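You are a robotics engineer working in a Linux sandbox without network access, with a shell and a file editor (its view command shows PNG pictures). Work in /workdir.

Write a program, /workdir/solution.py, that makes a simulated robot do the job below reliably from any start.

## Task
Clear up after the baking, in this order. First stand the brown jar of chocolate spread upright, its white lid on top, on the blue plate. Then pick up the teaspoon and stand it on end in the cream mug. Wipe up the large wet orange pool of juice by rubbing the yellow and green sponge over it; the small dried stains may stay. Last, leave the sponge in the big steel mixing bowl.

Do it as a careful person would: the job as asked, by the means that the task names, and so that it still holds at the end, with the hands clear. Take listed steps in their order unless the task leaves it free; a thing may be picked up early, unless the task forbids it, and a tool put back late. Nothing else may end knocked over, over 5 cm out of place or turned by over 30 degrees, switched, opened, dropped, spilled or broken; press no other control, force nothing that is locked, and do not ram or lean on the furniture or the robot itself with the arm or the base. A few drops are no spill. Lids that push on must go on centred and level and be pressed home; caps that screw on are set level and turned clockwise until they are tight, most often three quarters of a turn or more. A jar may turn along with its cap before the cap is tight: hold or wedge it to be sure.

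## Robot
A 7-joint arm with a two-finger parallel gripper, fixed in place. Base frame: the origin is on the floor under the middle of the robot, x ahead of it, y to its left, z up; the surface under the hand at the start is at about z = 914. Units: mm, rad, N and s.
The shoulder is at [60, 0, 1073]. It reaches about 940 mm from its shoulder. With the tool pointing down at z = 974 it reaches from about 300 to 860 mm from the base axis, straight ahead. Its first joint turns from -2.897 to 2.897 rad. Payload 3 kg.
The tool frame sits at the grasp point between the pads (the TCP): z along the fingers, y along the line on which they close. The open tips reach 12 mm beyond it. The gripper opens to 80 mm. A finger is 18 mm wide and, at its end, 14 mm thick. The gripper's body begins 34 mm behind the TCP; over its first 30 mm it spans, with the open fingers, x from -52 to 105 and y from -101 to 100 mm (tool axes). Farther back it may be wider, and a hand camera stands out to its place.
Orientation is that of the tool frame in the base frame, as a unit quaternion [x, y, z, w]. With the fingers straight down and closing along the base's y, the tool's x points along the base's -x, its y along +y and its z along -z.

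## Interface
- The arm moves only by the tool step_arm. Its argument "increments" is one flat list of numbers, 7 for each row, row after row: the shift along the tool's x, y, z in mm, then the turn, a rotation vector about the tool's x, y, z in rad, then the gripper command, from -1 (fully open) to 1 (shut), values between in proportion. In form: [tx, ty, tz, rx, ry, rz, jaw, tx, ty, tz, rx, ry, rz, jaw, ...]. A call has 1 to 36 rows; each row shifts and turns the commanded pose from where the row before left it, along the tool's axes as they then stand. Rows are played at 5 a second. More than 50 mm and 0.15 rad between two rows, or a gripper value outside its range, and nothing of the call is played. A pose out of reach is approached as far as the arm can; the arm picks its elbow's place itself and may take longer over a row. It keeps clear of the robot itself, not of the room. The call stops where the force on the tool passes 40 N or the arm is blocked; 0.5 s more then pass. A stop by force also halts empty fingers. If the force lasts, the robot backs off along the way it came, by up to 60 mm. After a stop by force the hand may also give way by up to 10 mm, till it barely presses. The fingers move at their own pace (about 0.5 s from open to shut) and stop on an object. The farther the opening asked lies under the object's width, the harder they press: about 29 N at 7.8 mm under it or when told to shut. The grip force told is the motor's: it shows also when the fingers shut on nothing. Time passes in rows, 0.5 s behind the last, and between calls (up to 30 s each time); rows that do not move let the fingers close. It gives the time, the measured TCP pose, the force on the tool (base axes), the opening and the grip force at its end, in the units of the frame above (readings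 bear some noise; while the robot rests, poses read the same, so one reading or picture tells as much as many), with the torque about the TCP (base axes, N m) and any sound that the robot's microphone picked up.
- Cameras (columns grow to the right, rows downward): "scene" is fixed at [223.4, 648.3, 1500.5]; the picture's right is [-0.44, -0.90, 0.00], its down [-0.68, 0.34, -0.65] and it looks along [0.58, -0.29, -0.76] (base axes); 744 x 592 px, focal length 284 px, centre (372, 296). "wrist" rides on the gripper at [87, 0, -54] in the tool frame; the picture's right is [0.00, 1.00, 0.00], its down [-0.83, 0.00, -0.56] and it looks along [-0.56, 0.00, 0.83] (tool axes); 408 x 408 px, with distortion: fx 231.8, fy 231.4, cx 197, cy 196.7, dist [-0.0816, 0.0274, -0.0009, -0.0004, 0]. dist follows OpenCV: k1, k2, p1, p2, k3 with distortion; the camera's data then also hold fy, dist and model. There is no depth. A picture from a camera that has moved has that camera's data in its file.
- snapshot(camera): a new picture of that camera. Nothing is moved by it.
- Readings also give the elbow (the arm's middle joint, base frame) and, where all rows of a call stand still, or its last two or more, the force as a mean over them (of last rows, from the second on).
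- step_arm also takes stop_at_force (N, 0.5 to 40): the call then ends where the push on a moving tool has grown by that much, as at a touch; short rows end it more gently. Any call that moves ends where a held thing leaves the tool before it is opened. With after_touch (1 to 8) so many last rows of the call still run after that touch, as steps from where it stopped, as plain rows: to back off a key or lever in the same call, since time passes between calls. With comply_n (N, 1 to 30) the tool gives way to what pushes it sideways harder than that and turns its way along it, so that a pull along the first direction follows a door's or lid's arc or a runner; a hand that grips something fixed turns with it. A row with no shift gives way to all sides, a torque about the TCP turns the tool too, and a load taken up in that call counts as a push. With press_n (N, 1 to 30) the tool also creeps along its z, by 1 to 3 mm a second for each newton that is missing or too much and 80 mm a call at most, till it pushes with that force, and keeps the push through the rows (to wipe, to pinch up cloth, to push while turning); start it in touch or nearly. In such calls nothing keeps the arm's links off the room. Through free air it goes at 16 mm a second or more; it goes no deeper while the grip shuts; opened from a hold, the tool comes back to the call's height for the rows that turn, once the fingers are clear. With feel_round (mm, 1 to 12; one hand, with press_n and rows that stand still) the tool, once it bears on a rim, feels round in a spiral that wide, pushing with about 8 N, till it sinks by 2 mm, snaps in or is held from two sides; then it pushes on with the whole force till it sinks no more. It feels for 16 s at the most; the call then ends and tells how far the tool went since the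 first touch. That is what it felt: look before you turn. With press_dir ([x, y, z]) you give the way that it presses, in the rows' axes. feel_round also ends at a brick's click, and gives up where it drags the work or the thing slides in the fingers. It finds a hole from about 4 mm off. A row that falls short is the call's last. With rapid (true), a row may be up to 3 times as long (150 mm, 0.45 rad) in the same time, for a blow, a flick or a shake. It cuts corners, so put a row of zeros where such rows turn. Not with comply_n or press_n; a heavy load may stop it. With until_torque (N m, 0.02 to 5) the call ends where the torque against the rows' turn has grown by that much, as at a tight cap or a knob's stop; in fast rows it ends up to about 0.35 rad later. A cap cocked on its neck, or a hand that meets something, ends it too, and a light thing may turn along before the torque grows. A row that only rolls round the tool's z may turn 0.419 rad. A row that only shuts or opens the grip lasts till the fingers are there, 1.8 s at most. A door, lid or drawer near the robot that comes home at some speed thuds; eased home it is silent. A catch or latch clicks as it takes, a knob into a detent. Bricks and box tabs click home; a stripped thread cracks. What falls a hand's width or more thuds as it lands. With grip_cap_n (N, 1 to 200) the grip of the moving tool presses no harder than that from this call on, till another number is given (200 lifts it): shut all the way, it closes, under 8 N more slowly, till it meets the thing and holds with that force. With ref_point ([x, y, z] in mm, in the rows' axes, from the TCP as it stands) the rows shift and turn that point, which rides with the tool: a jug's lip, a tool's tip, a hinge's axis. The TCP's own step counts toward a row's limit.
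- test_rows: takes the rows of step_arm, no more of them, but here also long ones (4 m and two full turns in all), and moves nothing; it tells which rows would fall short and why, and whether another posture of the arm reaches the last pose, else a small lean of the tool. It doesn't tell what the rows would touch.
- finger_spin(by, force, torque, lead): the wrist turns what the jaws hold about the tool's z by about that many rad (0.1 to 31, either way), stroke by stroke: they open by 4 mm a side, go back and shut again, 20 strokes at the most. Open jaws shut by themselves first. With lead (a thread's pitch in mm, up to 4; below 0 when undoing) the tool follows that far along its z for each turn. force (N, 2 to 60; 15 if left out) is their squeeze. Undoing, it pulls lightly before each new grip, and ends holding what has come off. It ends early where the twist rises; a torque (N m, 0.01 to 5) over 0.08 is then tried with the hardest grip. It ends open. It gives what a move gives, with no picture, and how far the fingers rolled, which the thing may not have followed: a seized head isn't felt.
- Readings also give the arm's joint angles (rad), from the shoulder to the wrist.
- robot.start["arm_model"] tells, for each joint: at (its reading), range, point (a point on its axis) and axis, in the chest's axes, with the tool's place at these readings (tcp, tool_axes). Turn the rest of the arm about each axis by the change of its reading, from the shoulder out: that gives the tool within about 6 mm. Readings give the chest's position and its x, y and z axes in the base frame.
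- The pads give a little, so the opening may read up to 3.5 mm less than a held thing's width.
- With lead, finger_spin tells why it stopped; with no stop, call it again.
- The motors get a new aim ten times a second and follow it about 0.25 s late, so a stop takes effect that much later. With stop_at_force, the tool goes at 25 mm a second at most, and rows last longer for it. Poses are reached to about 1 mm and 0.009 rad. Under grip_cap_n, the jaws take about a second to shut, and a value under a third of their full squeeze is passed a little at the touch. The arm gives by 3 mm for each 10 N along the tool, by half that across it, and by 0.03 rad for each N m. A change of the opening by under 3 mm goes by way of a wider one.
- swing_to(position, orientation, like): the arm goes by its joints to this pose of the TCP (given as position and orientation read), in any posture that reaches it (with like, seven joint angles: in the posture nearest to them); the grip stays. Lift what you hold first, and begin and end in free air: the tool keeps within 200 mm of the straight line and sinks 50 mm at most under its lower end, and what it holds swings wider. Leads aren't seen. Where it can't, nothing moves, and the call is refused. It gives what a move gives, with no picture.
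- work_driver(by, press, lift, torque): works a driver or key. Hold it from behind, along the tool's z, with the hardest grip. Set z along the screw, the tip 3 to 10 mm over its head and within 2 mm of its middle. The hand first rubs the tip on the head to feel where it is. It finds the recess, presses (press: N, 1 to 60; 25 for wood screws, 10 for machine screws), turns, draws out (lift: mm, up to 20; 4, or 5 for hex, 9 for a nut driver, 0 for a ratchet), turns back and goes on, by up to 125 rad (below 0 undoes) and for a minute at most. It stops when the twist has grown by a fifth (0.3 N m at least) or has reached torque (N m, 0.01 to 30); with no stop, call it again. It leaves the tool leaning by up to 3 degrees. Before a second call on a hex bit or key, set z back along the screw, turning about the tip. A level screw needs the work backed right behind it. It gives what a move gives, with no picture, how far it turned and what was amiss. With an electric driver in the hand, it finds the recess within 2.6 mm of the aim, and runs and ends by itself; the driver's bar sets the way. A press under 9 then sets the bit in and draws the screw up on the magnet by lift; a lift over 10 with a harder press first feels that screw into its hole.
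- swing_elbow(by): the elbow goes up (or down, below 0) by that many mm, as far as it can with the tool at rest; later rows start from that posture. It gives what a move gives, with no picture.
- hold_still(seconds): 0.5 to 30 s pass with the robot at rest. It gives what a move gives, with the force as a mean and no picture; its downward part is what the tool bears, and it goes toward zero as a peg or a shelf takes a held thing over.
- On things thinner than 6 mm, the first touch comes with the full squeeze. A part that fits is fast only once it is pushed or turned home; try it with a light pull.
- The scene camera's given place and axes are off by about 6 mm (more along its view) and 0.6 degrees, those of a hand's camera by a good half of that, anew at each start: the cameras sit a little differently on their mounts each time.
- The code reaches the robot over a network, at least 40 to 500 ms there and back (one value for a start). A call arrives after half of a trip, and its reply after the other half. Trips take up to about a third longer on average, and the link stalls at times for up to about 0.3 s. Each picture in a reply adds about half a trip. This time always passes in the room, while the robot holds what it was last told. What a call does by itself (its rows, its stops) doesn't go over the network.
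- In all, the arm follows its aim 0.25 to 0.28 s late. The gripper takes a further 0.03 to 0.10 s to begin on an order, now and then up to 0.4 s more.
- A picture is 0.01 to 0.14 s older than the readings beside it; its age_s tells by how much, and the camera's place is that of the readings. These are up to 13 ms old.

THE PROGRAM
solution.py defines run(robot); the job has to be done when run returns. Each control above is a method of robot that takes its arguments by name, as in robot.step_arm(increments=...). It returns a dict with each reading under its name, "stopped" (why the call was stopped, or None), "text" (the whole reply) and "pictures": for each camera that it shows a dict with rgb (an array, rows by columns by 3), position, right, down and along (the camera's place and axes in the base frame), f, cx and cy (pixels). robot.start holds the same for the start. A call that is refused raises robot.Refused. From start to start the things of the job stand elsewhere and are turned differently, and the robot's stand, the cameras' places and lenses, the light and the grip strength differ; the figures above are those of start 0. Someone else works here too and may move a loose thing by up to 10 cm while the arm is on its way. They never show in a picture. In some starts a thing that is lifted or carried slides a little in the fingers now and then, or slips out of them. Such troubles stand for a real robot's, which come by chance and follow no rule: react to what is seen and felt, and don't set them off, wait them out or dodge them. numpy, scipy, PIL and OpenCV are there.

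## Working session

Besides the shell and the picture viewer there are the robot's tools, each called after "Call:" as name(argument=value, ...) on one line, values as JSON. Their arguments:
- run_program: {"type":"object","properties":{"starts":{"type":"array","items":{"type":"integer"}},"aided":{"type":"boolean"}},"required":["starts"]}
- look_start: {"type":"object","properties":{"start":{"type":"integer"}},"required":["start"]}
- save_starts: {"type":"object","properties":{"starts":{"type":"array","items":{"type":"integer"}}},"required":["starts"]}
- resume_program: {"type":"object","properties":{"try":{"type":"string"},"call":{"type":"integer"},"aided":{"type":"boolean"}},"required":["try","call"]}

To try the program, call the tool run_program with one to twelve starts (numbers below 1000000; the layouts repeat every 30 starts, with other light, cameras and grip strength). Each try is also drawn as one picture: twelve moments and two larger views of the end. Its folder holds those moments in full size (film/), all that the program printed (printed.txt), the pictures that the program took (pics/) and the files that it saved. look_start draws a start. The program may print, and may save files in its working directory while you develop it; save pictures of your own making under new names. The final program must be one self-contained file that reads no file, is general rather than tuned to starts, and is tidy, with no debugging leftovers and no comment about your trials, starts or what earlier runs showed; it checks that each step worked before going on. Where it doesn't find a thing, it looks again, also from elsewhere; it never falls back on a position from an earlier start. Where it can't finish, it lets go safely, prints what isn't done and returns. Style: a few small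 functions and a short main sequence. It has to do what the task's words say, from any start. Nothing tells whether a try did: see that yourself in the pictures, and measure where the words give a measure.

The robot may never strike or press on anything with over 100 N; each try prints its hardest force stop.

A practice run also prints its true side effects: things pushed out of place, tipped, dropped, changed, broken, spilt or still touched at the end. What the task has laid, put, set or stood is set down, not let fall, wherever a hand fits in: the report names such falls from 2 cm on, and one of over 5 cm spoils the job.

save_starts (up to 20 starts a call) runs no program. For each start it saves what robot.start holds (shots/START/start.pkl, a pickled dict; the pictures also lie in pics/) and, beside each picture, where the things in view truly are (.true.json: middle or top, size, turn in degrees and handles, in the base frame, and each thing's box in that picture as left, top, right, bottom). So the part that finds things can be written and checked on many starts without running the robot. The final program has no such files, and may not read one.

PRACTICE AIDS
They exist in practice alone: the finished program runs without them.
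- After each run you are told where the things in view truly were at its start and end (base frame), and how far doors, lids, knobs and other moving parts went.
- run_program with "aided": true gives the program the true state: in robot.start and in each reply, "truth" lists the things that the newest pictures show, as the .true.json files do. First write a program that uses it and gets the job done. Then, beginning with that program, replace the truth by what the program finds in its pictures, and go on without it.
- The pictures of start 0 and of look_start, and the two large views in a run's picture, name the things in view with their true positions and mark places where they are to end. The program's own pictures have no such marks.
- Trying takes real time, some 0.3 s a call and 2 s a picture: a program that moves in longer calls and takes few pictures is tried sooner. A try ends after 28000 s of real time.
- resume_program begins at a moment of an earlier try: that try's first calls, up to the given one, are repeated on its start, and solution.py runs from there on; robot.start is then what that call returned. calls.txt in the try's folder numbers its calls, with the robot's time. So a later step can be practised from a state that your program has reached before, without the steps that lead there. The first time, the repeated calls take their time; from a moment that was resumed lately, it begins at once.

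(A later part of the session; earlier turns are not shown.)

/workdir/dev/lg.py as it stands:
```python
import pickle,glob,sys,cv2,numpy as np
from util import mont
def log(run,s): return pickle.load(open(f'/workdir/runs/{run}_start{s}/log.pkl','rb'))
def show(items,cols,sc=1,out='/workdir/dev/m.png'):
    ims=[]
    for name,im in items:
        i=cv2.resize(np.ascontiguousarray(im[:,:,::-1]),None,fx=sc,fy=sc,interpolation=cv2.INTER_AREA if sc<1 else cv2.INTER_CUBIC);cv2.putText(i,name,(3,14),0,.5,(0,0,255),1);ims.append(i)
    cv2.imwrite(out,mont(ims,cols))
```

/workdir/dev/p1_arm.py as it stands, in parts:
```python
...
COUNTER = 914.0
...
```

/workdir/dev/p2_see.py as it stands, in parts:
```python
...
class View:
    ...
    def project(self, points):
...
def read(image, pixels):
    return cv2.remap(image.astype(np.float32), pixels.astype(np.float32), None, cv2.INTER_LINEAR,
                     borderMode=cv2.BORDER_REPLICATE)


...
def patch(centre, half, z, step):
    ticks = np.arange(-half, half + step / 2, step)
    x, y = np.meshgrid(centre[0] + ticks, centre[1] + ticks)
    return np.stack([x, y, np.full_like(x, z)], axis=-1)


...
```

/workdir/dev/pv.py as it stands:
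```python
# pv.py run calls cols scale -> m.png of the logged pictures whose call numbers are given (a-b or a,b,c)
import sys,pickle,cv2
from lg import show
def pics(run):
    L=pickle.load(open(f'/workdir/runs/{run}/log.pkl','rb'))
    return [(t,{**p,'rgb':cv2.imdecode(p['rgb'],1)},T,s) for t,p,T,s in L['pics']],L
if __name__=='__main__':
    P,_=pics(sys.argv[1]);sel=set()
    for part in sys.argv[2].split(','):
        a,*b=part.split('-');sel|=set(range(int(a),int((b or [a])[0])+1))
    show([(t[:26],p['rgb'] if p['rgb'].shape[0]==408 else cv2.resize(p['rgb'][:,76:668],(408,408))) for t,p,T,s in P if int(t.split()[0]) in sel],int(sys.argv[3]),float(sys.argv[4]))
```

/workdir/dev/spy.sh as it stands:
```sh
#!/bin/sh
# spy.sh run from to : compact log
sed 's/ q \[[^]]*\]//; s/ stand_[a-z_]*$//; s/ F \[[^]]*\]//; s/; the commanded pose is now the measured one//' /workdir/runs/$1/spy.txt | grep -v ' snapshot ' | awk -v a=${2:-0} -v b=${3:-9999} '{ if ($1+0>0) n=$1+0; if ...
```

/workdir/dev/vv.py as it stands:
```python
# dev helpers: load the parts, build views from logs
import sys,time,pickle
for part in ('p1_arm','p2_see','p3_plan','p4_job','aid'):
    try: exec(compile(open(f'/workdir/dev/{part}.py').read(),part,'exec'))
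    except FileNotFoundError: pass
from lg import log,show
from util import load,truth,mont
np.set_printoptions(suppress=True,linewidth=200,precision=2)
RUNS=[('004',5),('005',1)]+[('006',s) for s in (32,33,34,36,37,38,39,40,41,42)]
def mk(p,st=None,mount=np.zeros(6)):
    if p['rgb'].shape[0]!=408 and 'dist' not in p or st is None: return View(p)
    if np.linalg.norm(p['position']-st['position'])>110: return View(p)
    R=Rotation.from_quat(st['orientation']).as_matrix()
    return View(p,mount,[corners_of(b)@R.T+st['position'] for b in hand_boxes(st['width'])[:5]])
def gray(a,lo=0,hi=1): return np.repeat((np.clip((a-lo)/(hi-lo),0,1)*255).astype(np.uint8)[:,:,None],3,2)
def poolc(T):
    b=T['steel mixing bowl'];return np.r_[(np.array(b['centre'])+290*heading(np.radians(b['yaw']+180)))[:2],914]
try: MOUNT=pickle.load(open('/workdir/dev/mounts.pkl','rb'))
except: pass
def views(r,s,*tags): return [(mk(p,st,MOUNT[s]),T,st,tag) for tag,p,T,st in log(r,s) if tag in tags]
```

View /workdir/runs/010_start116/film.png

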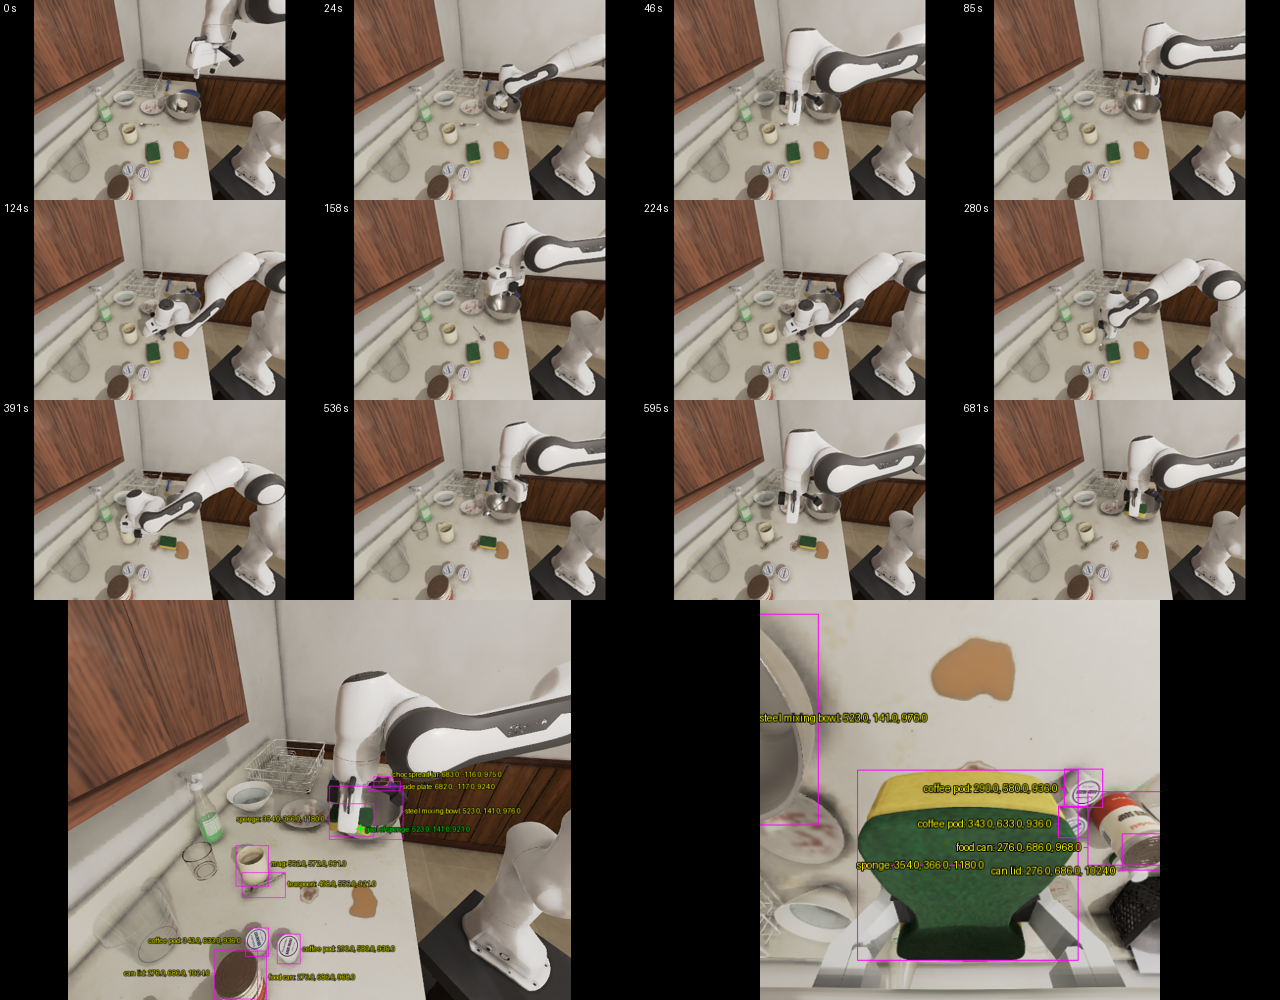

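```bash
cd /workdir; grep -h "hold_sponge\|rub \|let_go" runs/010_start117/spy.txt | grep -v "snapshot\|reach_for" | sed 's/ q \[[^]]*\]//; s/; the commanded.*@/ @/' | cut -c1-150 | head -14; echo; dev/spy.sh 010_start118 108 122 | cut -c1-140; echo; grep -h "rub \|wet_spots\|TROUBLE\|sponge_grips" runs/010_start39/spy.txt | grep -v "travel\|snapshot" | sed 's/ q \[[^]]*\]//' | cut -c1-120 | head -12; grep -n "snapshot wrist  @ look wipe_pool" runs/010_start39/spy.txt | cut -c1-20; grep "snapshot.*reach_for hold" runs/010_start118/spy.txt | cut -c1-5
```

```text
80 step_ 129.5 [387, 505, 1212] F [0.4, -0.1, 0.2] w 30.0 0.0 @ move travel find hold_sponge wipe_pool
91 step_ 145.5 [388, 506, 938] F [-0.5, 0.9, 0.3] w 79.9 0.0 @ feel hold_sponge wipe_pool
92 step_ 146.9 [388, 506, 938] F [-0.1, -0.7, 1.4] w 40.5 6.2 stopped in row 3: the held thing left the tool @ grip hold_sponge wipe_pool
93 step_ 147.8 [388, 506, 938] F [-0.1, 0.0, 0.7] w 41.0 5.6 stopped in row 2: the held thing left the tool @ grip hold_sponge wipe_pool
94 step_ 148.7 [388, 506, 942] F [0.9, 0.2, 2.1] w 33.9 9.3 stopped in row 2: the held thing left the tool @ move back_out lift hold_sponge wipe_pool
95 step_ 149.6 [387, 506, 939] F [-0.1, -0.4, -0.3] w 41.0 6.4 stopped in row 2: the held thing left the tool @ feel let_go
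96 step_ 150.8 [387, 506, 939] F [0.5, 0.7, 0.9] w 79.7 0.2 @ grip release let_go
97 step_ 152.7 [387, 505, 1044] F [0.2, 0.4, 0.0] w 79.7 0.0 @ move back_out let_go
98 step_ 155.2 [293, 358, 1227] F [0.1, -0.6, 0.0] w 79.7 0.0 @ move travel find hold_sponge wipe_pool
99 swing 157.7 [293, 361, 1224] F [-0.5, 0.1, -0.6] w 79.7 0.0 @ swing travel find hold_sponge wipe_pool
100 step_ 159.5 [386, 507, 1213] F [-0.1, 0.4, -1.1] w 79.7 0.0 @ move travel find hold_sponge wipe_pool
111 step_ 175.6 [387, 507, 938] F [-0.2, -0.5, 0.1] w 79.7 0.1 @ feel hold_sponge wipe_pool
112 step_ 176.8 [387, 507, 937] F [0.5, -0.6, 2.1] w 36.9 8.9 @ grip hold_sponge wipe_pool
113 step_ 178.2 [386, 506, 993] F [-0.1, -0.1, -0.5] w 40.5 6.0 stopped in row 5: the held thing left the tool @ move back_out lift hold_sponge wipe_p

108 step_ 178.1 [276, 657, 1015] w 80.2 0.1 @ feel reach_for hold_sponge wipe_pool
109 step_ 180.5 [290, 634, 986] w 80.2 0.0 @ feel reach_for hold_sponge wipe_pool
110 step_ 182.8 [299, 621, 971] w 80.2 0.0 TOUCH @ feel reach_for hold_sponge wipe_pool
   # TROUBLE the hand met something over the sponge
111 step_arm REFUSED -1.005 is not a number from -1 to 1 @ grip release let_go
112 step_arm REFUSED -1.005 is not a number from -1 to 1 @ move travel find hold_sponge wipe_pool
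113 step_arm REFUSED -1.005 is not a number from -1 to 1 @ grip release let_go
114 step_arm REFUSED -1.005 is not a number from -1 to 1 @ move travel find hold_sponge wipe_pool
115 step_arm REFUSED -1.005 is not a number from -1 to 1 @ grip release let_go
116 step_arm REFUSED -1.005 is not a number from -1 to 1 @ move travel find hold_sponge wipe_pool
117 step_arm REFUSED -1.005 is not a number from -1 to 1 @ grip release let_go
118 step_arm REFUSED -1.005 is not a number from -1 to 1 @ move travel find hold_sponge wipe_pool
119 step_arm REFUSED -1.005 is not a number from -1 to 1 @ grip release let_go
120 step_arm REFUSED -1.005 is not a number from -1 to 1 @ move travel find hold_sponge wipe_pool
121 step_arm REFUSED -1.005 is not a number from -1 to 1 @ grip release let_go
122 step_arm REFUSED -1.005 is not a number from -1 to 1 @ move travel find hold_sponge wipe_pool

   # TROUBLE the spoon is no longer under the hand
   # wet_spots area 7940
   # sponge_grips 21 (array([370.77, 535.44, 936.  ,   3.91,   0.  ]), 8)
138 step_ 218.8 [316, 287, 936] F [-0.9, -0.2, 1.1] w 36.9 8.3 TOUCH @ feel rub wipe_pool
139 step_ 225.4 [247, 335, 932] F [1.0, 1.1, 6.2] w 36.9 8.8 @ rub wipe_pool
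140 step_ 226.6 [246, 333, 990] F [0.1, 1.0, 0.3] w 37.0 8.0 @ move rub wipe_pool
144 step_ 237.2 [362, 347, 935] F [0.3, 0.6, 0.8] w 36.8 7.9 TOUCH @ feel rub wipe_pool
145 step_ 244.6 [326, 291, 932] F [-1.5, 2.1, 6.4] w 36.8 8.4 @ rub wipe_pool
146 step_ 245.8 [326, 291, 991] F [-0.4, 0.0, -0.3] w 36.9 7.4 @ move rub wipe_pool
   # TROUBLE some juice is left
   # sponge_grips 21 (array([371.77, 535.44, 936.  ,   3.91,   0.  ]), 8)
171 step_ 291.2 [318, 289, 935] F [-0.1, -0.6, 1.6] w 37.0 7.5 TOUCH @ feel rub wipe_pool
198:148 snapshot wri
236:181 snapshot wri
275:215 snapshot wri
107 s
```

```bash
cd /workdir/dev; dev=1; grep "sponge_grips" ../runs/010_start118/spy.txt | head -1; cat > t21.py <<'E'
from vv import *
from pv import pics
out=[]
P,L=pics('010_start39')
for t,p,T,st in P:
    if t.split()[0] in('148','181','215'): out.append((t[:3],p['rgb']))
def plan(run,c,half=300):
    P,L=pics(run);V=[mk(p,st,L['mount']) for t,p,T,st in P if 'sweep survey' in t]
    g=patch(c,half,COUNTER,1.5);W=[read(v.free,v.project(g))[...,None] for v in V]
    im=(sum(w*np.dstack([read(v.picture['rgb'][...,k],v.project(g)) for k in range(3)]) for v,w in zip(V,W))/(sum(W)+1e-6)).astype(np.uint8).copy()
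    C=L['clutter'];C=C[np.argsort(C[:,2])]
    for q in C: cv2.circle(im,tuple(int(x) for x in (q[:2]-g[0,0,:2])/1.5),2,(int(min(255,(q[2]-914)*2)),int(max(0,255-(q[2]-914)*2)),255),-1)
    return cv2.resize(im,(408,408))
out+=[('118',plan('010_start118',[300,600])),('116',plan('010_start116',[400,450]))]
P,L=pics('010_start118');out+=[(t[:3],p['rgb']) for t,p,T,st in P if t.split()[0]=='107']
show(out,3,1)
E
python3 t21.py
```

```text
   # sponge_grips 4 (array([303.32, 615.  , 936.  ,   3.87,  -0.25]), 1)
```

View /workdir/dev/m.png

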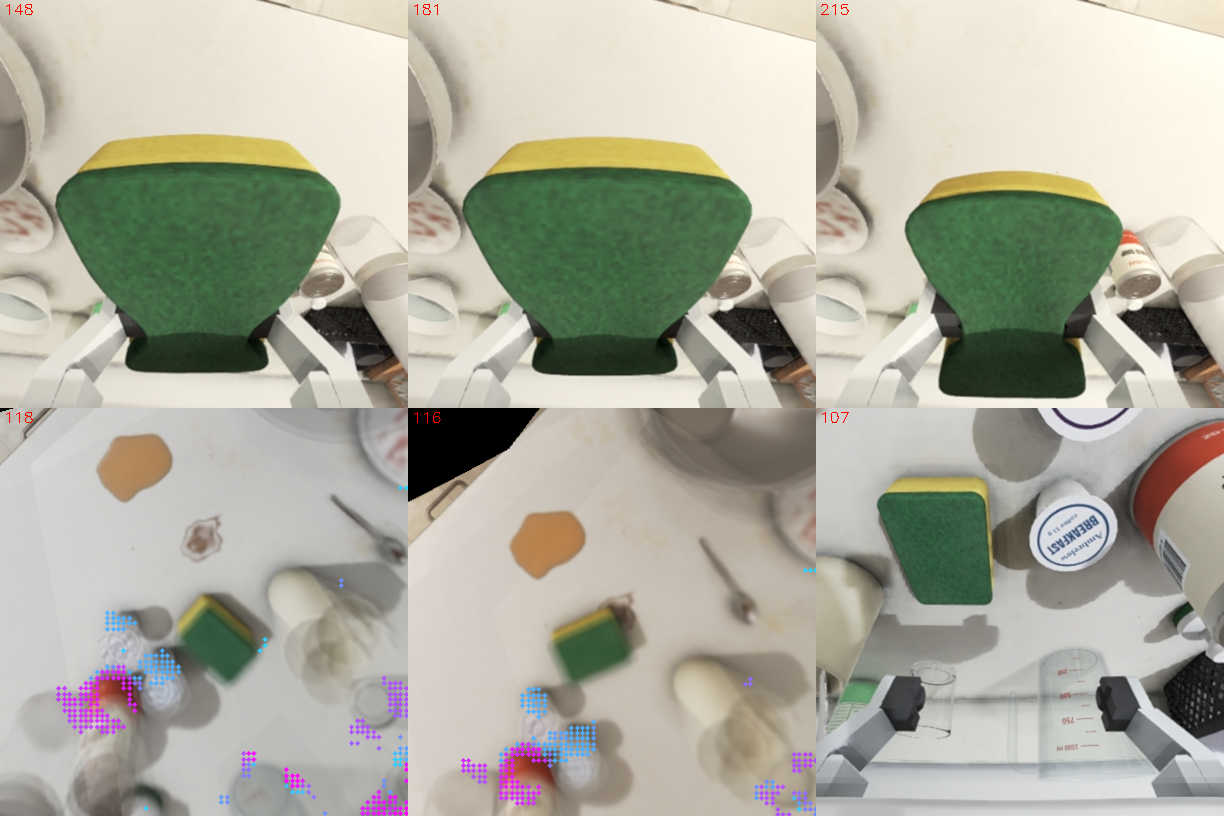

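```bash
cd /workdir; cat dev/p1_arm.py
```

```text
"""Clear up after the baking: jar onto the plate, spoon into the mug, wipe the juice, sponge into the bowl.

Lengths are in mm and angles in rad, in the base frame. A pose of the hand is (x, y, z, yaw, lean):
yaw is the heading of the hand's camera side, and lean swings the fingers from straight down to that side.
"""
from collections import namedtuple
from contextlib import suppress
from itertools import cycle, product

import cv2
import numpy as np
from scipy import ndimage
from scipy.optimize import least_squares
from scipy.spatial import cKDTree
from scipy.spatial.transform import Rotation

COUNTER = 914.0
SHOULDER = np.array([60.0, 0.0, 1073.0])
UP = np.array([0.0, 0.0, 1.0])
TRAVEL_Z = COUNTER + 240
CUPBOARD_Z, CUPBOARD_RANGE = COUNTER + 415, 680.0    # wall cupboards hang over the back of the counter

LID_RADIUS, LID_HEIGHT, JAR_HEIGHT = 35.8, 19.0, 113.0
PLATE_RADIUS, PLATE_RIM, PLATE_FLOOR = 99.0, COUNTER + 19, COUNTER + 6
BOWL_RADIUS, BOWL_RIM, BOWL_FLOOR = 129.0, COUNTER + 124, COUNTER + 4
MUG_RADIUS, MUG_RIM, MUG_FLOOR = 39.0, COUNTER + 95, COUNTER + 7
SPOON_LENGTH, SPOON_OPENING = 140.0, 36.0
SPONGE_LENGTH, SPONGE_WIDTH, SPONGE_HEIGHT = 96.0, 66.0, 32.0
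ENOUGH_ROOM = 12.0


class Trouble(Exception):
    """A step did not go as planned."""


# ---------------------------------------------------------------- moving

def heading(angle):
    return np.array([np.cos(angle), np.sin(angle), 0.0])


def bearing(point):
    return np.arctan2(point[1] - SHOULDER[1], point[0] - SHOULDER[0])


def apart(a, b):
    return np.hypot(a[0] - b[0], a[1] - b[1])


def alike(a, b):
    return apart(a, b) < 6 and np.abs(a - b)[3:].max() < 0.1


def axes(pose):
    return Rotation.from_euler("ZYX", [pose[3], -pose[4], np.pi]).as_matrix()


def pose_at(point, z, yaw=None, lean=0.0):
    """A pose over the point, its yaw wound into the wrist's range; by default the camera looks outward."""
    inward = bearing(point) + np.pi
    twist = 0.0 if yaw is None else (yaw - inward + 2.35) % (2 * np.pi) - 2.35
    return np.array([point[0], point[1], z, inward + twist, lean])


def shifted(pose, shift):
    return pose + np.r_[shift, 0.0, 0.0]


def ducked(pose):
    """The pose, lowered as far as needed to keep the top of the wrist under the cupboards."""
    crown = pose[:3] - 290 * axes(pose)[:, 2] + 45 * abs(np.sin(pose[4])) * UP
    ceiling = CUPBOARD_Z + 2 * max(0.0, CUPBOARD_RANGE - np.hypot(*crown[:2]))
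    return shifted(pose, min(0.0, ceiling - crown[2]) * UP)


def line(start, end, step=40.0, turn=0.13):
    count = max(np.linalg.norm((end - start)[:3]) / step, np.linalg.norm((end - start)[3:]) / turn)
    return list(np.linspace(start, end, max(1, int(np.ceil(count - 1e-6))) + 1)[1:])


def arc(start, end, step=40.0):
    """Poses from start to end on a way that bends round the shoulder."""
    path = line(start, end, step * 0.8)
    angles = np.linspace(bearing(start), bearing(end), len(path) + 1)[1:]
    ranges = np.linspace(apart(start, SHOULDER), apart(end, SHOULDER), len(path) + 1)[1:]
    return [np.r_[(SHOULDER + r * heading(a))[:2], pose[2:]] for pose, a, r in zip(path, angles, ranges)]


def twist_of(pose):
    return pose[3] - bearing(pose) - np.pi


def way_home(pose):
    """Poses that lead up from the pose and in to the free air near the base."""
    def drawn_in(reach, z, lean):
        return np.r_[(SHOULDER + min(reach, apart(pose, SHOULDER)) * heading(bearing(pose)))[:2], z, pose[3], lean]
    height = max(pose[2], TRAVEL_Z)
    return [drawn_in(2000, height, pose[4]), drawn_in(580, height, pose[4]), drawn_in(430, COUNTER + 310, 0.0)]


class Arm:
    """The arm and its gripper; keeps track of the commanded pose."""

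    def __init__(self, robot):
        self.robot, self.state, self.jaw = robot, robot.start, -1.0
        self.take_measured_pose()

    def measured(self):
        return np.array(self.state["position"]), Rotation.from_quat(self.state["orientation"]).as_matrix()

    def take_measured_pose(self):
        self.position, self.frame = self.measured()
        yaw, lean = np.arctan2(self.frame[0, 1], -self.frame[1, 1]), np.arctan2(self.frame[2, 0], -self.frame[2, 2])
        self.pose = pose_at(self.position, self.position[2], yaw, lean)

    def arrive(self, state, pose):
        """Take in the reply to a move; False if the arm was stopped or fell short."""
        self.state = state
        position, frame = self.measured()
        miss, turn = position - pose[:3], Rotation.from_matrix(axes(pose).T @ frame).as_rotvec()
        if state["stopped"] or np.linalg.norm(miss) > 4 or np.linalg.norm(turn) > 0.03:
            self.take_measured_pose()
        else:
            self.pose, self.position = pose, pose[:3] + 0.6 * miss
            self.frame = axes(pose) @ Rotation.from_rotvec(0.3 * turn).as_matrix()
        return not state["stopped"] and "short by" not in state["text"]

    def rows(self, path):
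        rows, position, frame = [], self.position, self.frame
        for pose in path:
            turn = Rotation.from_matrix(frame.T @ axes(pose)).as_rotvec()
            rows += [*frame.T @ (pose[:3] - position), *turn, self.jaw]
            position, frame = pose[:3], axes(pose)
        return [float(value) for value in rows]

    def follow(self, path, **options):
        """Play the poses; False if the arm was stopped or fell short."""
        path = [pose for a, b in zip([self.pose] + path, path) for pose in line(a, b, 46.0, 0.135)]
        for first in range(0, len(path), 36):
            part = path[first:first + 36]
            if not self.arrive(self.robot.step_arm(increments=self.rows(part), **options), part[-1]):
                return False
        return True

    def move(self, *poses, step=40.0, duck=False):
        path = [pose for a, b in zip((self.pose,) + poses, poses) for pose in line(a, b, step)]
        if not self.follow([ducked(pose) for pose in path] if duck else path):
            raise Trouble(f"the arm stopped on its way ({self.state['stopped'] or 'out of reach'})")

    def swing(self, pose):
        """Go to a pose near the base by the joints, ending with the elbow up."""
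        like = [float(bearing(pose)), -0.45, 0.0, 2.1, 0.0, 1.45, float(-twist_of(pose))]
        state = self.robot.swing_to(position=pose[:3].tolist(), like=like,
                                    orientation=Rotation.from_matrix(axes(pose)).as_quat().tolist())
        if not self.arrive(state, pose):
            raise Trouble(f"the arm stopped in a swing ({state['stopped']})")

    def travel(self, pose):
        """Go to the pose by way of the free air near the base."""
        leave, come = way_home(self.pose), way_home(pose)[::-1]
        if abs(twist_of(pose) - twist_of(self.pose)) > 0.9 or abs(self.state["joint angles"][2]) > 0.7:
            self.move(*leave, duck=True)
            self.swing(come[0])
            self.move(*come[1:], pose, duck=True)
        elif min(self.pose[2], pose[2]) >= TRAVEL_Z:
            self.move(*arc(self.pose, pose), duck=True)
        else:
            self.move(*leave[:2], *arc(leave[1], come[1]), come[2], pose, duck=True)

    def feel(self, pose, force, step=5.0):
        """Go slowly to the pose; True if something was touched on the way."""
        return not self.follow(line(self.pose, pose, step), stop_at_force=force)

    def touch_down(self, pose):
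        """Go down till the fingertips touch the counter, which they are expected to at the pose; True if they do."""
        return not self.feel(shifted(pose, 4 * UP), 3) and self.feel(shifted(pose, -5 * UP), 3, 1.5)

    def grip(self, opening):
        """Set the fingers' opening (0 shuts them) and return what it then reads."""
        self.jaw = 1 - opening / 40.0
        if not self.follow([self.pose] * 3):
            self.follow([self.pose] * 3)
        return self.state["width"]

    def release(self, opening):
        """Open the fingers without scraping their tips over the counter."""
        if self.pose[2] < COUNTER + 20:
            self.move(shifted(self.pose, 2 * UP))
        self.grip(opening)

    def holds(self):
        return self.state["grasp_force"] > 3 and self.state["width"] > 0.6
```

```bash
cd /workdir; cat dev/p2_see.py
```

```text
# ---------------------------------------------------------------- seeing

Top = namedtuple("Top", "light red yellow step")


class View:
    """A picture with its camera. light, red and yellow are log colours, taken relative to the counter's."""

    def __init__(self, picture, mount=np.zeros(6), in_front=()):
        self.picture = picture
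        self.set_mount(mount)
        free = np.ones(picture["rgb"].shape[:2], np.uint8)
        for corners in in_front:
            cv2.fillConvexPoly(free, cv2.convexHull(self.project(corners).astype(np.int32)), 0)
        self.free = np.pad(cv2.erode(free, np.ones((9, 9)))[1:-1, 1:-1], 1)
        r, g, b = np.log(blur(picture["rgb"].astype(np.float32), 0.6) + 8).transpose(2, 0, 1)
        colours = np.stack([(r + g + b) / 3, r - g, g - b])
        grey = colours[:, (self.free > 0) & (np.abs(colours[1:]).max(axis=0) < 0.22)]
        white = np.median(grey[:, grey[0] >= np.median(grey[0])], axis=1)
        self.light, self.red, self.yellow = colours - white[:, None, None]

    def set_mount(self, mount):
        """Correct the camera's given place by a shift and a turn, both in its own axes."""
        frame = np.column_stack([self.picture[axis] for axis in ("right", "down", "along")])
        self.position = self.picture["position"] + frame @ mount[:3]
        self.frame = frame @ Rotation.from_rotvec(mount[3:]).as_matrix()

    def project(self, points):
        lens, local = self.picture, (points - self.position) @ self.frame
        k1, k2, p1, p2, _ = lens.get("dist", np.zeros(5))
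        x, y = (np.clip(local[..., axis] / np.maximum(local[..., 2], 1e-3), -3, 3) for axis in (0, 1))
        r2 = np.minimum(x * x + y * y, 2.0)
        swell = 1 + k1 * r2 + k2 * r2 * r2
        column = x * swell + 2 * p1 * x * y + p2 * (r2 + 2 * x * x)
        row = y * swell + 2 * p2 * x * y + p1 * (r2 + 2 * y * y)
        return np.stack([lens["cx"] + lens["f"] * column, lens["cy"] + lens.get("fy", lens["f"]) * row], axis=-1)


def read(image, pixels):
    return cv2.remap(image.astype(np.float32), pixels.astype(np.float32), None, cv2.INTER_LINEAR,
                     borderMode=cv2.BORDER_REPLICATE)


def blur(image, sigma):
    return cv2.GaussianBlur(image, (0, 0), sigma)


def ramp(values, low, high):
    return np.clip((values - low) / (high - low), 0, 1)


def grain(image):
    """The image's edges as complex numbers whose angle is twice the edge's direction."""
    return (cv2.Sobel(image, -1, 1, 0) + 1j * cv2.Sobel(image, -1, 0, 1)) ** 2 / 64


def blue(top):
    return ramp(-top.yellow, 0.15, 0.3) * ramp(-top.red, 0.03, 0.12)


def green(top):
    return ramp(-top.red, 0.2, 0.35) * ramp(top.yellow, 0.1, 0.2) * ramp(-top.light, 0.3, 0.5)


def orange(top):
    return ramp(top.red + top.yellow + 0.45 * np.minimum(top.light, 0), 0.05, 0.15) * ramp(top.red, 0.02, 0.07)


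def cream(top):
    tint = blur(top.yellow - top.red + 0.05 * np.clip(top.light, -0.6, 0), 1.0)
    return ramp(tint, 0.015, 0.05) * ramp(top.red, -0.05, -0.02) * ramp(-top.yellow, -0.4, -0.3)


def bright(top):
    return ramp(top.light, -0.45, -0.05)


def steel(top):
    return ramp(-top.light, 0.0, 0.3) * ramp(-np.hypot(top.red, top.yellow), -0.4, -0.25)


def shiny(top):
    level = np.clip(160 + 100 * top.light, 0, 255).astype(np.uint8)
    contrast = cv2.absdiff(level, cv2.medianBlur(level, 2 * int(30 / top.step) + 1)).astype(np.float32)
    return ramp(contrast, 5, 25) * ramp(top.red, -0.15, -0.08) * ramp(-top.yellow, -0.4, -0.25)


def ring(radius):
    return np.array([radius * heading(a) for a in np.arange(48) * np.pi / 24])


def mirrored(half):
    return np.r_[half, np.array(half)[::-1] * [1, -1, 1]]


def placed(points, place):
    """The points of a model, turned and shifted to a place (x, y, yaw)."""
    return Rotation.from_rotvec(place[2] * UP).apply(points) + [place[0], place[1], 0.0]


SPOON_BOWL = np.array([[47 + 23.5 * np.cos(a), 14.5 * np.sin(a), 3 - 2.5 * np.cos(a)]
                       for a in np.linspace(2.9, -2.9, 36)])
SPOON_SIDE = np.array([[x, 0, -depth] for x, depth in (
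    (-6, -1.7), (0, -1.7), (6, -1.6), (11, -1.3), (15, -0.7), (19, 0.6), (23, 2.8), (27, 5), (31, 6.5), (36, 7.7),
    (42, 8.8), (48, 9.7), (54, 10.5), (60, 11.1), (65, 11.6), (68, 12), (70, 12.9), (68.5, 14.2), (67, 15.3),
    (65, 16.4), (62, 17.6), (58, 18.6), (53, 19), (47, 18.4), (41, 17.2), (36, 15.7), (32, 14), (29, 12.3),
    (26.5, 10.4), (24.5, 8.3), (23, 6.2), (21, 4.2), (18.5, 2.6), (15, 1.4), (11, 0.9), (6, 0.6), (0, 0.5))])
SPOON_HANDLE = np.array([[-70, 2, -5], [-67, 4.2, -5], [-40, 3.9, -2], [-10, 3.1, 3], [21, 2.3, 6]])

# A thing is found by its outline at height z, its colour and a margin of other colours round it.
# It looks the same again after a turn by its period, and it counts as seen from its least score on.
Thing = namedtuple("Thing", "name outline z colour margin period least")
JAR = Thing("jar", ring(LID_RADIUS), BOWL_FLOOR + JAR_HEIGHT, bright, 40, 0, 0.55)
BOWL = Thing("bowl", ring(BOWL_RADIUS), BOWL_RIM, steel, 20, 0, 0.35)
PLATE = Thing("plate", ring(PLATE_RADIUS), PLATE_RIM, blue, 20, 0, 0.4)
MUG = Thing("mug", ring(MUG_RADIUS - 3), MUG_RIM, cream, 20, 0, 0.35)
SPOON = Thing("spoon", mirrored([*SPOON_HANDLE, *SPOON_BOWL[:18]]), COUNTER + 8, shiny, 14, 2 * np.pi, 0.5)
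SPONGE = Thing("sponge", mirrored([[45, 30, 0], [-45, 30, 0]]), COUNTER + SPONGE_HEIGHT, green, 12, np.pi, 0.55)
POOL = Thing("pool", ring(45), COUNTER, orange, 45, 0, 0.42)


def patch(centre, half, z, step):
    ticks = np.arange(-half, half + step / 2, step)
    x, y = np.meshgrid(centre[0] + ticks, centre[1] + ticks)
    return np.stack([x, y, np.full_like(x, z)], axis=-1)


def from_above(views, colour, grid):
    """The colour and the edges that the views agree on over a level grid."""
    weights, colours, edges = [], [], []
    for view in views:
        pixels, step = view.project(grid), grid[0, 1, 0] - grid[0, 0, 0]
        top = Top(read(view.light, pixels), read(view.red, pixels), read(view.yellow, pixels), step)
        edge = grain(top.light) + 2 * grain(top.yellow)
        weights.append(cv2.erode(read(view.free, pixels), np.ones((3, 3))))
        colours.append(colour(top))
        edges.append(edge / (np.abs(edge) + 0.03 ** 2))
    weights = weights / np.maximum(np.sum(weights, axis=0), 0.7 * len(views))
    return (weights * colours).sum(axis=0), (weights * edges).sum(axis=0)


def template(thing, yaw, step):
    """Kernels that answer to the thing's colour and to its edges."""
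    half = int((np.linalg.norm(thing.outline, axis=1).max() + thing.margin) / step) + 3
    mask = np.zeros((2 * half + 1,) * 2, np.uint8)
    corners = placed(thing.outline, (0, 0, yaw))[:, :2] / step + half
    cv2.fillPoly(mask, [np.round(16 * corners).astype(np.int32)], 255, cv2.LINE_AA, 4)
    inside = blur(mask.astype(np.float32) / 255, 0.5)
    away = step * ndimage.distance_transform_edt(inside < 0.5)
    around = (away > 2) & (away < thing.margin)
    edge = grain(inside)
    return inside / inside.sum() - around / around.sum(), edge / np.abs(edge).sum()


def match(views, thing, centre, half, yaws, step, avoid=()):
    """The best place (x, y, yaw) for the thing within half of the centre, and its score from 0 to 1."""
    border = len(template(thing, 0, step)[0]) // 2
    grid = patch(centre, (half // step + border) * step, thing.z, step)
    colour, edges = from_above(views, thing.colour, grid)
    allowed = np.pad(np.ones(np.array(colour.shape) - 2 * border, bool), border)
    allowed &= np.abs(np.hypot(*(grid - SHOULDER).T[:2]).T - 600) < 360
    for spot in avoid:
        allowed &= np.hypot(grid[..., 0] - spot[0], grid[..., 1] - spot[1]) > 60
    best = (np.r_[centre[:2], 0.0], 0.0)
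    for yaw in yaws:
        by_colour, by_edge = template(thing, yaw, step)
        tint = cv2.filter2D(colour, -1, by_colour)
        shape = cv2.filter2D(edges.real, -1, by_edge.real) + cv2.filter2D(edges.imag, -1, by_edge.imag)
        scores = np.sqrt(tint.clip(0) * shape.clip(0)) * allowed
        if scores.max() > best[1]:
            best = (np.r_[grid.reshape(-1, 3)[scores.argmax(), :2], yaw], scores.max())
    return best


def locate(views, thing, centre, half, avoid=()):
    """Match the thing roughly, then finely."""
    step = 2.5 if thing.period else 4.0
    place, score = match(views, thing, centre, half, np.arange(0, thing.period + 0.01, 0.1), step, avoid)
    yaws = place[2] + np.linspace(-0.09, 0.09, 7) if thing.period else [0.0]
    place, fine_score = match(views, thing, place, 8, yaws, 1.5)
    return place, max(score, fine_score)


def lid_edges(view, lid, reach):
    """Points on the lid's outline, their normals in the picture and the edge pixels within reach of them."""
    circle = ring(LID_RADIUS)
    points = circle - LID_HEIGHT * UP * (circle @ (view.position - lid) > LID_RADIUS ** 2)[:, None]
    pixels = view.project(lid + points)
    ahead = view.project(lid + points + np.cross(UP, circle) / 50) - pixels
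    normals = ahead[:, ::-1] * [-1, 1] / np.linalg.norm(ahead, axis=1, keepdims=True)
    lines = pixels[:, None] + np.arange(-reach, reach + 0.1, 0.25)[:, None] * normals[:, None]
    whiteness = np.exp(view.light) + 2 * np.clip(view.yellow, -0.2, 0.08)
    drop = -ndimage.gaussian_filter1d(read(whiteness, lines), 4, order=1, mode="nearest")
    found = (drop.max(axis=1) > 0.006) & (read(view.free, lines).min(axis=1) > 0.99)
    return points[found], normals[found], lines[np.arange(len(lines)), drop.argmax(axis=1)][found]


def fit_lid(views, lid, mount, mount_doubt):
    """Fit the top of the lid and the camera's mount to the views; also gives the share of edges that agree."""
    def misses(values):
        for view in views:
            view.set_mount(values[3:])
        return np.concatenate([np.sum((view.project(values[:3] + points) - pixels) * normals, axis=1)
                               for view, (points, normals, pixels) in zip(views, edges)])
    values = guess = np.r_[lid, mount]
    doubt = np.r_[50, 50, 2, mount_doubt * np.array([3, 3, 5, 0.004, 0.004, 0.004])]
    for reach in (14, 7, 3):
        edges = [lid_edges(view, values[:3], reach) for view in views]
        values = least_squares(lambda v: np.r_[misses(v), (v - guess) / doubt], values, x_scale=doubt,
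                               loss="soft_l1", f_scale=reach / 6).x
    return values[:3], values[3:], np.sum(np.abs(misses(values)) < 1.5) / (48 * len(views))


def support(views, curves, spread):
    """How well the edges that the views share follow each curve (n by m by 3) in the last one, from -1 to 1."""
    pixels = views[-1].project(curves)
    ahead = np.gradient(pixels, axis=1) @ [1, 1j]
    edges = np.array([grain(view.light) + 2 * grain(view.yellow) + 2 * grain(view.red) for view in views])
    edges = np.mean(edges / (np.abs(edges) + 0.012 ** 2), axis=0)
    found = read(blur(edges.real, spread), pixels) + 1j * read(blur(edges.imag, spread), pixels)
    return -np.mean((found * np.conj(ahead) / (ahead + 1e-9)).real * read(views[-1].free, pixels), axis=1)


def fit_held_spoon(views, position, frame, tip, axis, side):
    """The held spoon's tip and axis in the tool's axes, given what they were, and the score of the fit.

    With side 0 the fingers hold the handle's edges; with 1 or -1 it has rolled over and lies flat between them.
    """
    grip = np.array([-2.0, 0.0, 10.0])
    outline = (SPOON_SIDE if side else SPOON_BOWL) - [SPOON_LENGTH / 2, 0, 0]
    best = before = np.array([np.arctan2(axis[2], axis[0]), 0.0, (tip - grip) @ axis])
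    for spans, counts, spread in (((0.8, 0.06, 28), (65, 7, 29), 1.5), ((0.06, 0.02, 4), (13, 9, 13), 0.6)):
        tries = best + np.array(list(product(*map(np.linspace, -np.array(spans), spans, counts))))
        turns = Rotation.from_euler("YZX", tries * [-1, 1, 0] + [0, 0, np.pi - side * np.pi / 2]).as_matrix()
        tips = grip + tries[:, 2:] * turns[:, :, 0]
        curves = np.einsum("nij,mj->nmi", turns, outline) + tips[:, None]
        scores = support(views, curves @ frame.T + position, spread)
        pick = np.argmax(scores - np.abs(tries - before) @ [0.1, 0.0, 0.003])
        best = tries[pick]
    return tips[pick] + [0, 12.0 * side, 0], turns[pick, :, 0], scores[pick]


def handle_score(views, mug):
    """How well the views show a thin handle that leans on the mug's rim and sticks out over it."""
    handles = []
    for angle, ahead, aside in product(np.arange(0, 2 * np.pi, 0.06), (-24, -12, 0, 12), (-14, 0, 14)):
        foot = np.r_[mug[:2], MUG_FLOOR] + ahead * heading(angle) + aside * heading(angle + np.pi / 2)
        along = np.r_[mug[:2], MUG_RIM] + 32 * heading(angle) - foot
        handles.append(foot + np.linspace(85, 135, 20)[:, None] * along / np.linalg.norm(along))
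    return np.mean([support([view], np.array(handles), 1.0) for view in views], axis=0).max()


def wet_spots(view, centre):
    """Points of the orange patch round the centre."""
    grid = patch(centre, 130, COUNTER, 2.0)
    labels = ndimage.label(from_above([view], orange, grid)[0] > 0.5)[0]
    middle = labels[50:81, 50:81]
    return grid[ndimage.binary_fill_holes(labels == np.bincount(middle[middle > 0], minlength=2)[1:].argmax() + 1)]


def standing_points(views, centre):
    """Points on whatever stands on the counter: where the views agree at one height better than at any other."""
    grids = np.array([patch(centre, 440, z, 4.0) for z in np.arange(COUNTER, COUNTER + 300, 8)])
    pixels = [view.project(grids) for view in views]
    details = [view.light - blur(view.light, 3) for view in views]
    scores = np.zeros(grids.shape[:3])
    for level in range(len(grids)):
        seen = np.array([read(view.free, spots[level]) for view, spots in zip(views, pixels)])
        values = seen * [read(detail, spots[level]) for detail, spots in zip(details, pixels)]
        own = (values ** 2).sum(axis=0)
        shared = (values.sum(axis=0) ** 2 - own) / np.maximum(seen.sum(axis=0) - 1, 2.5)
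        scores[level] = blur(shared, 1.8) / (blur(own, 1.8) + 4 * 0.012 ** 2)
    likely = scores > 0.55
    wins = np.zeros(grids.shape[:3])
    for spots in pixels:
        cells, best = tuple(np.clip(spots[likely] / 3, 0, 199).astype(int).T), np.zeros((200, 200))
        np.maximum.at(best, cells, scores[likely])
        wins[likely] += scores[likely] > best[cells] - 0.05
    solid = wins >= len(views) - 1
    solid &= ndimage.uniform_filter(solid.astype(float), 3) > 0.2
    tops = np.where(solid, grids[..., 2], 0).max(axis=0)
    under = (grids[..., 2] <= tops) & (tops > COUNTER + 20)
    under &= ~ndimage.binary_erosion(under, iterations=2)
    return grids[:, ::2, ::2][under[:, ::2, ::2]]
```

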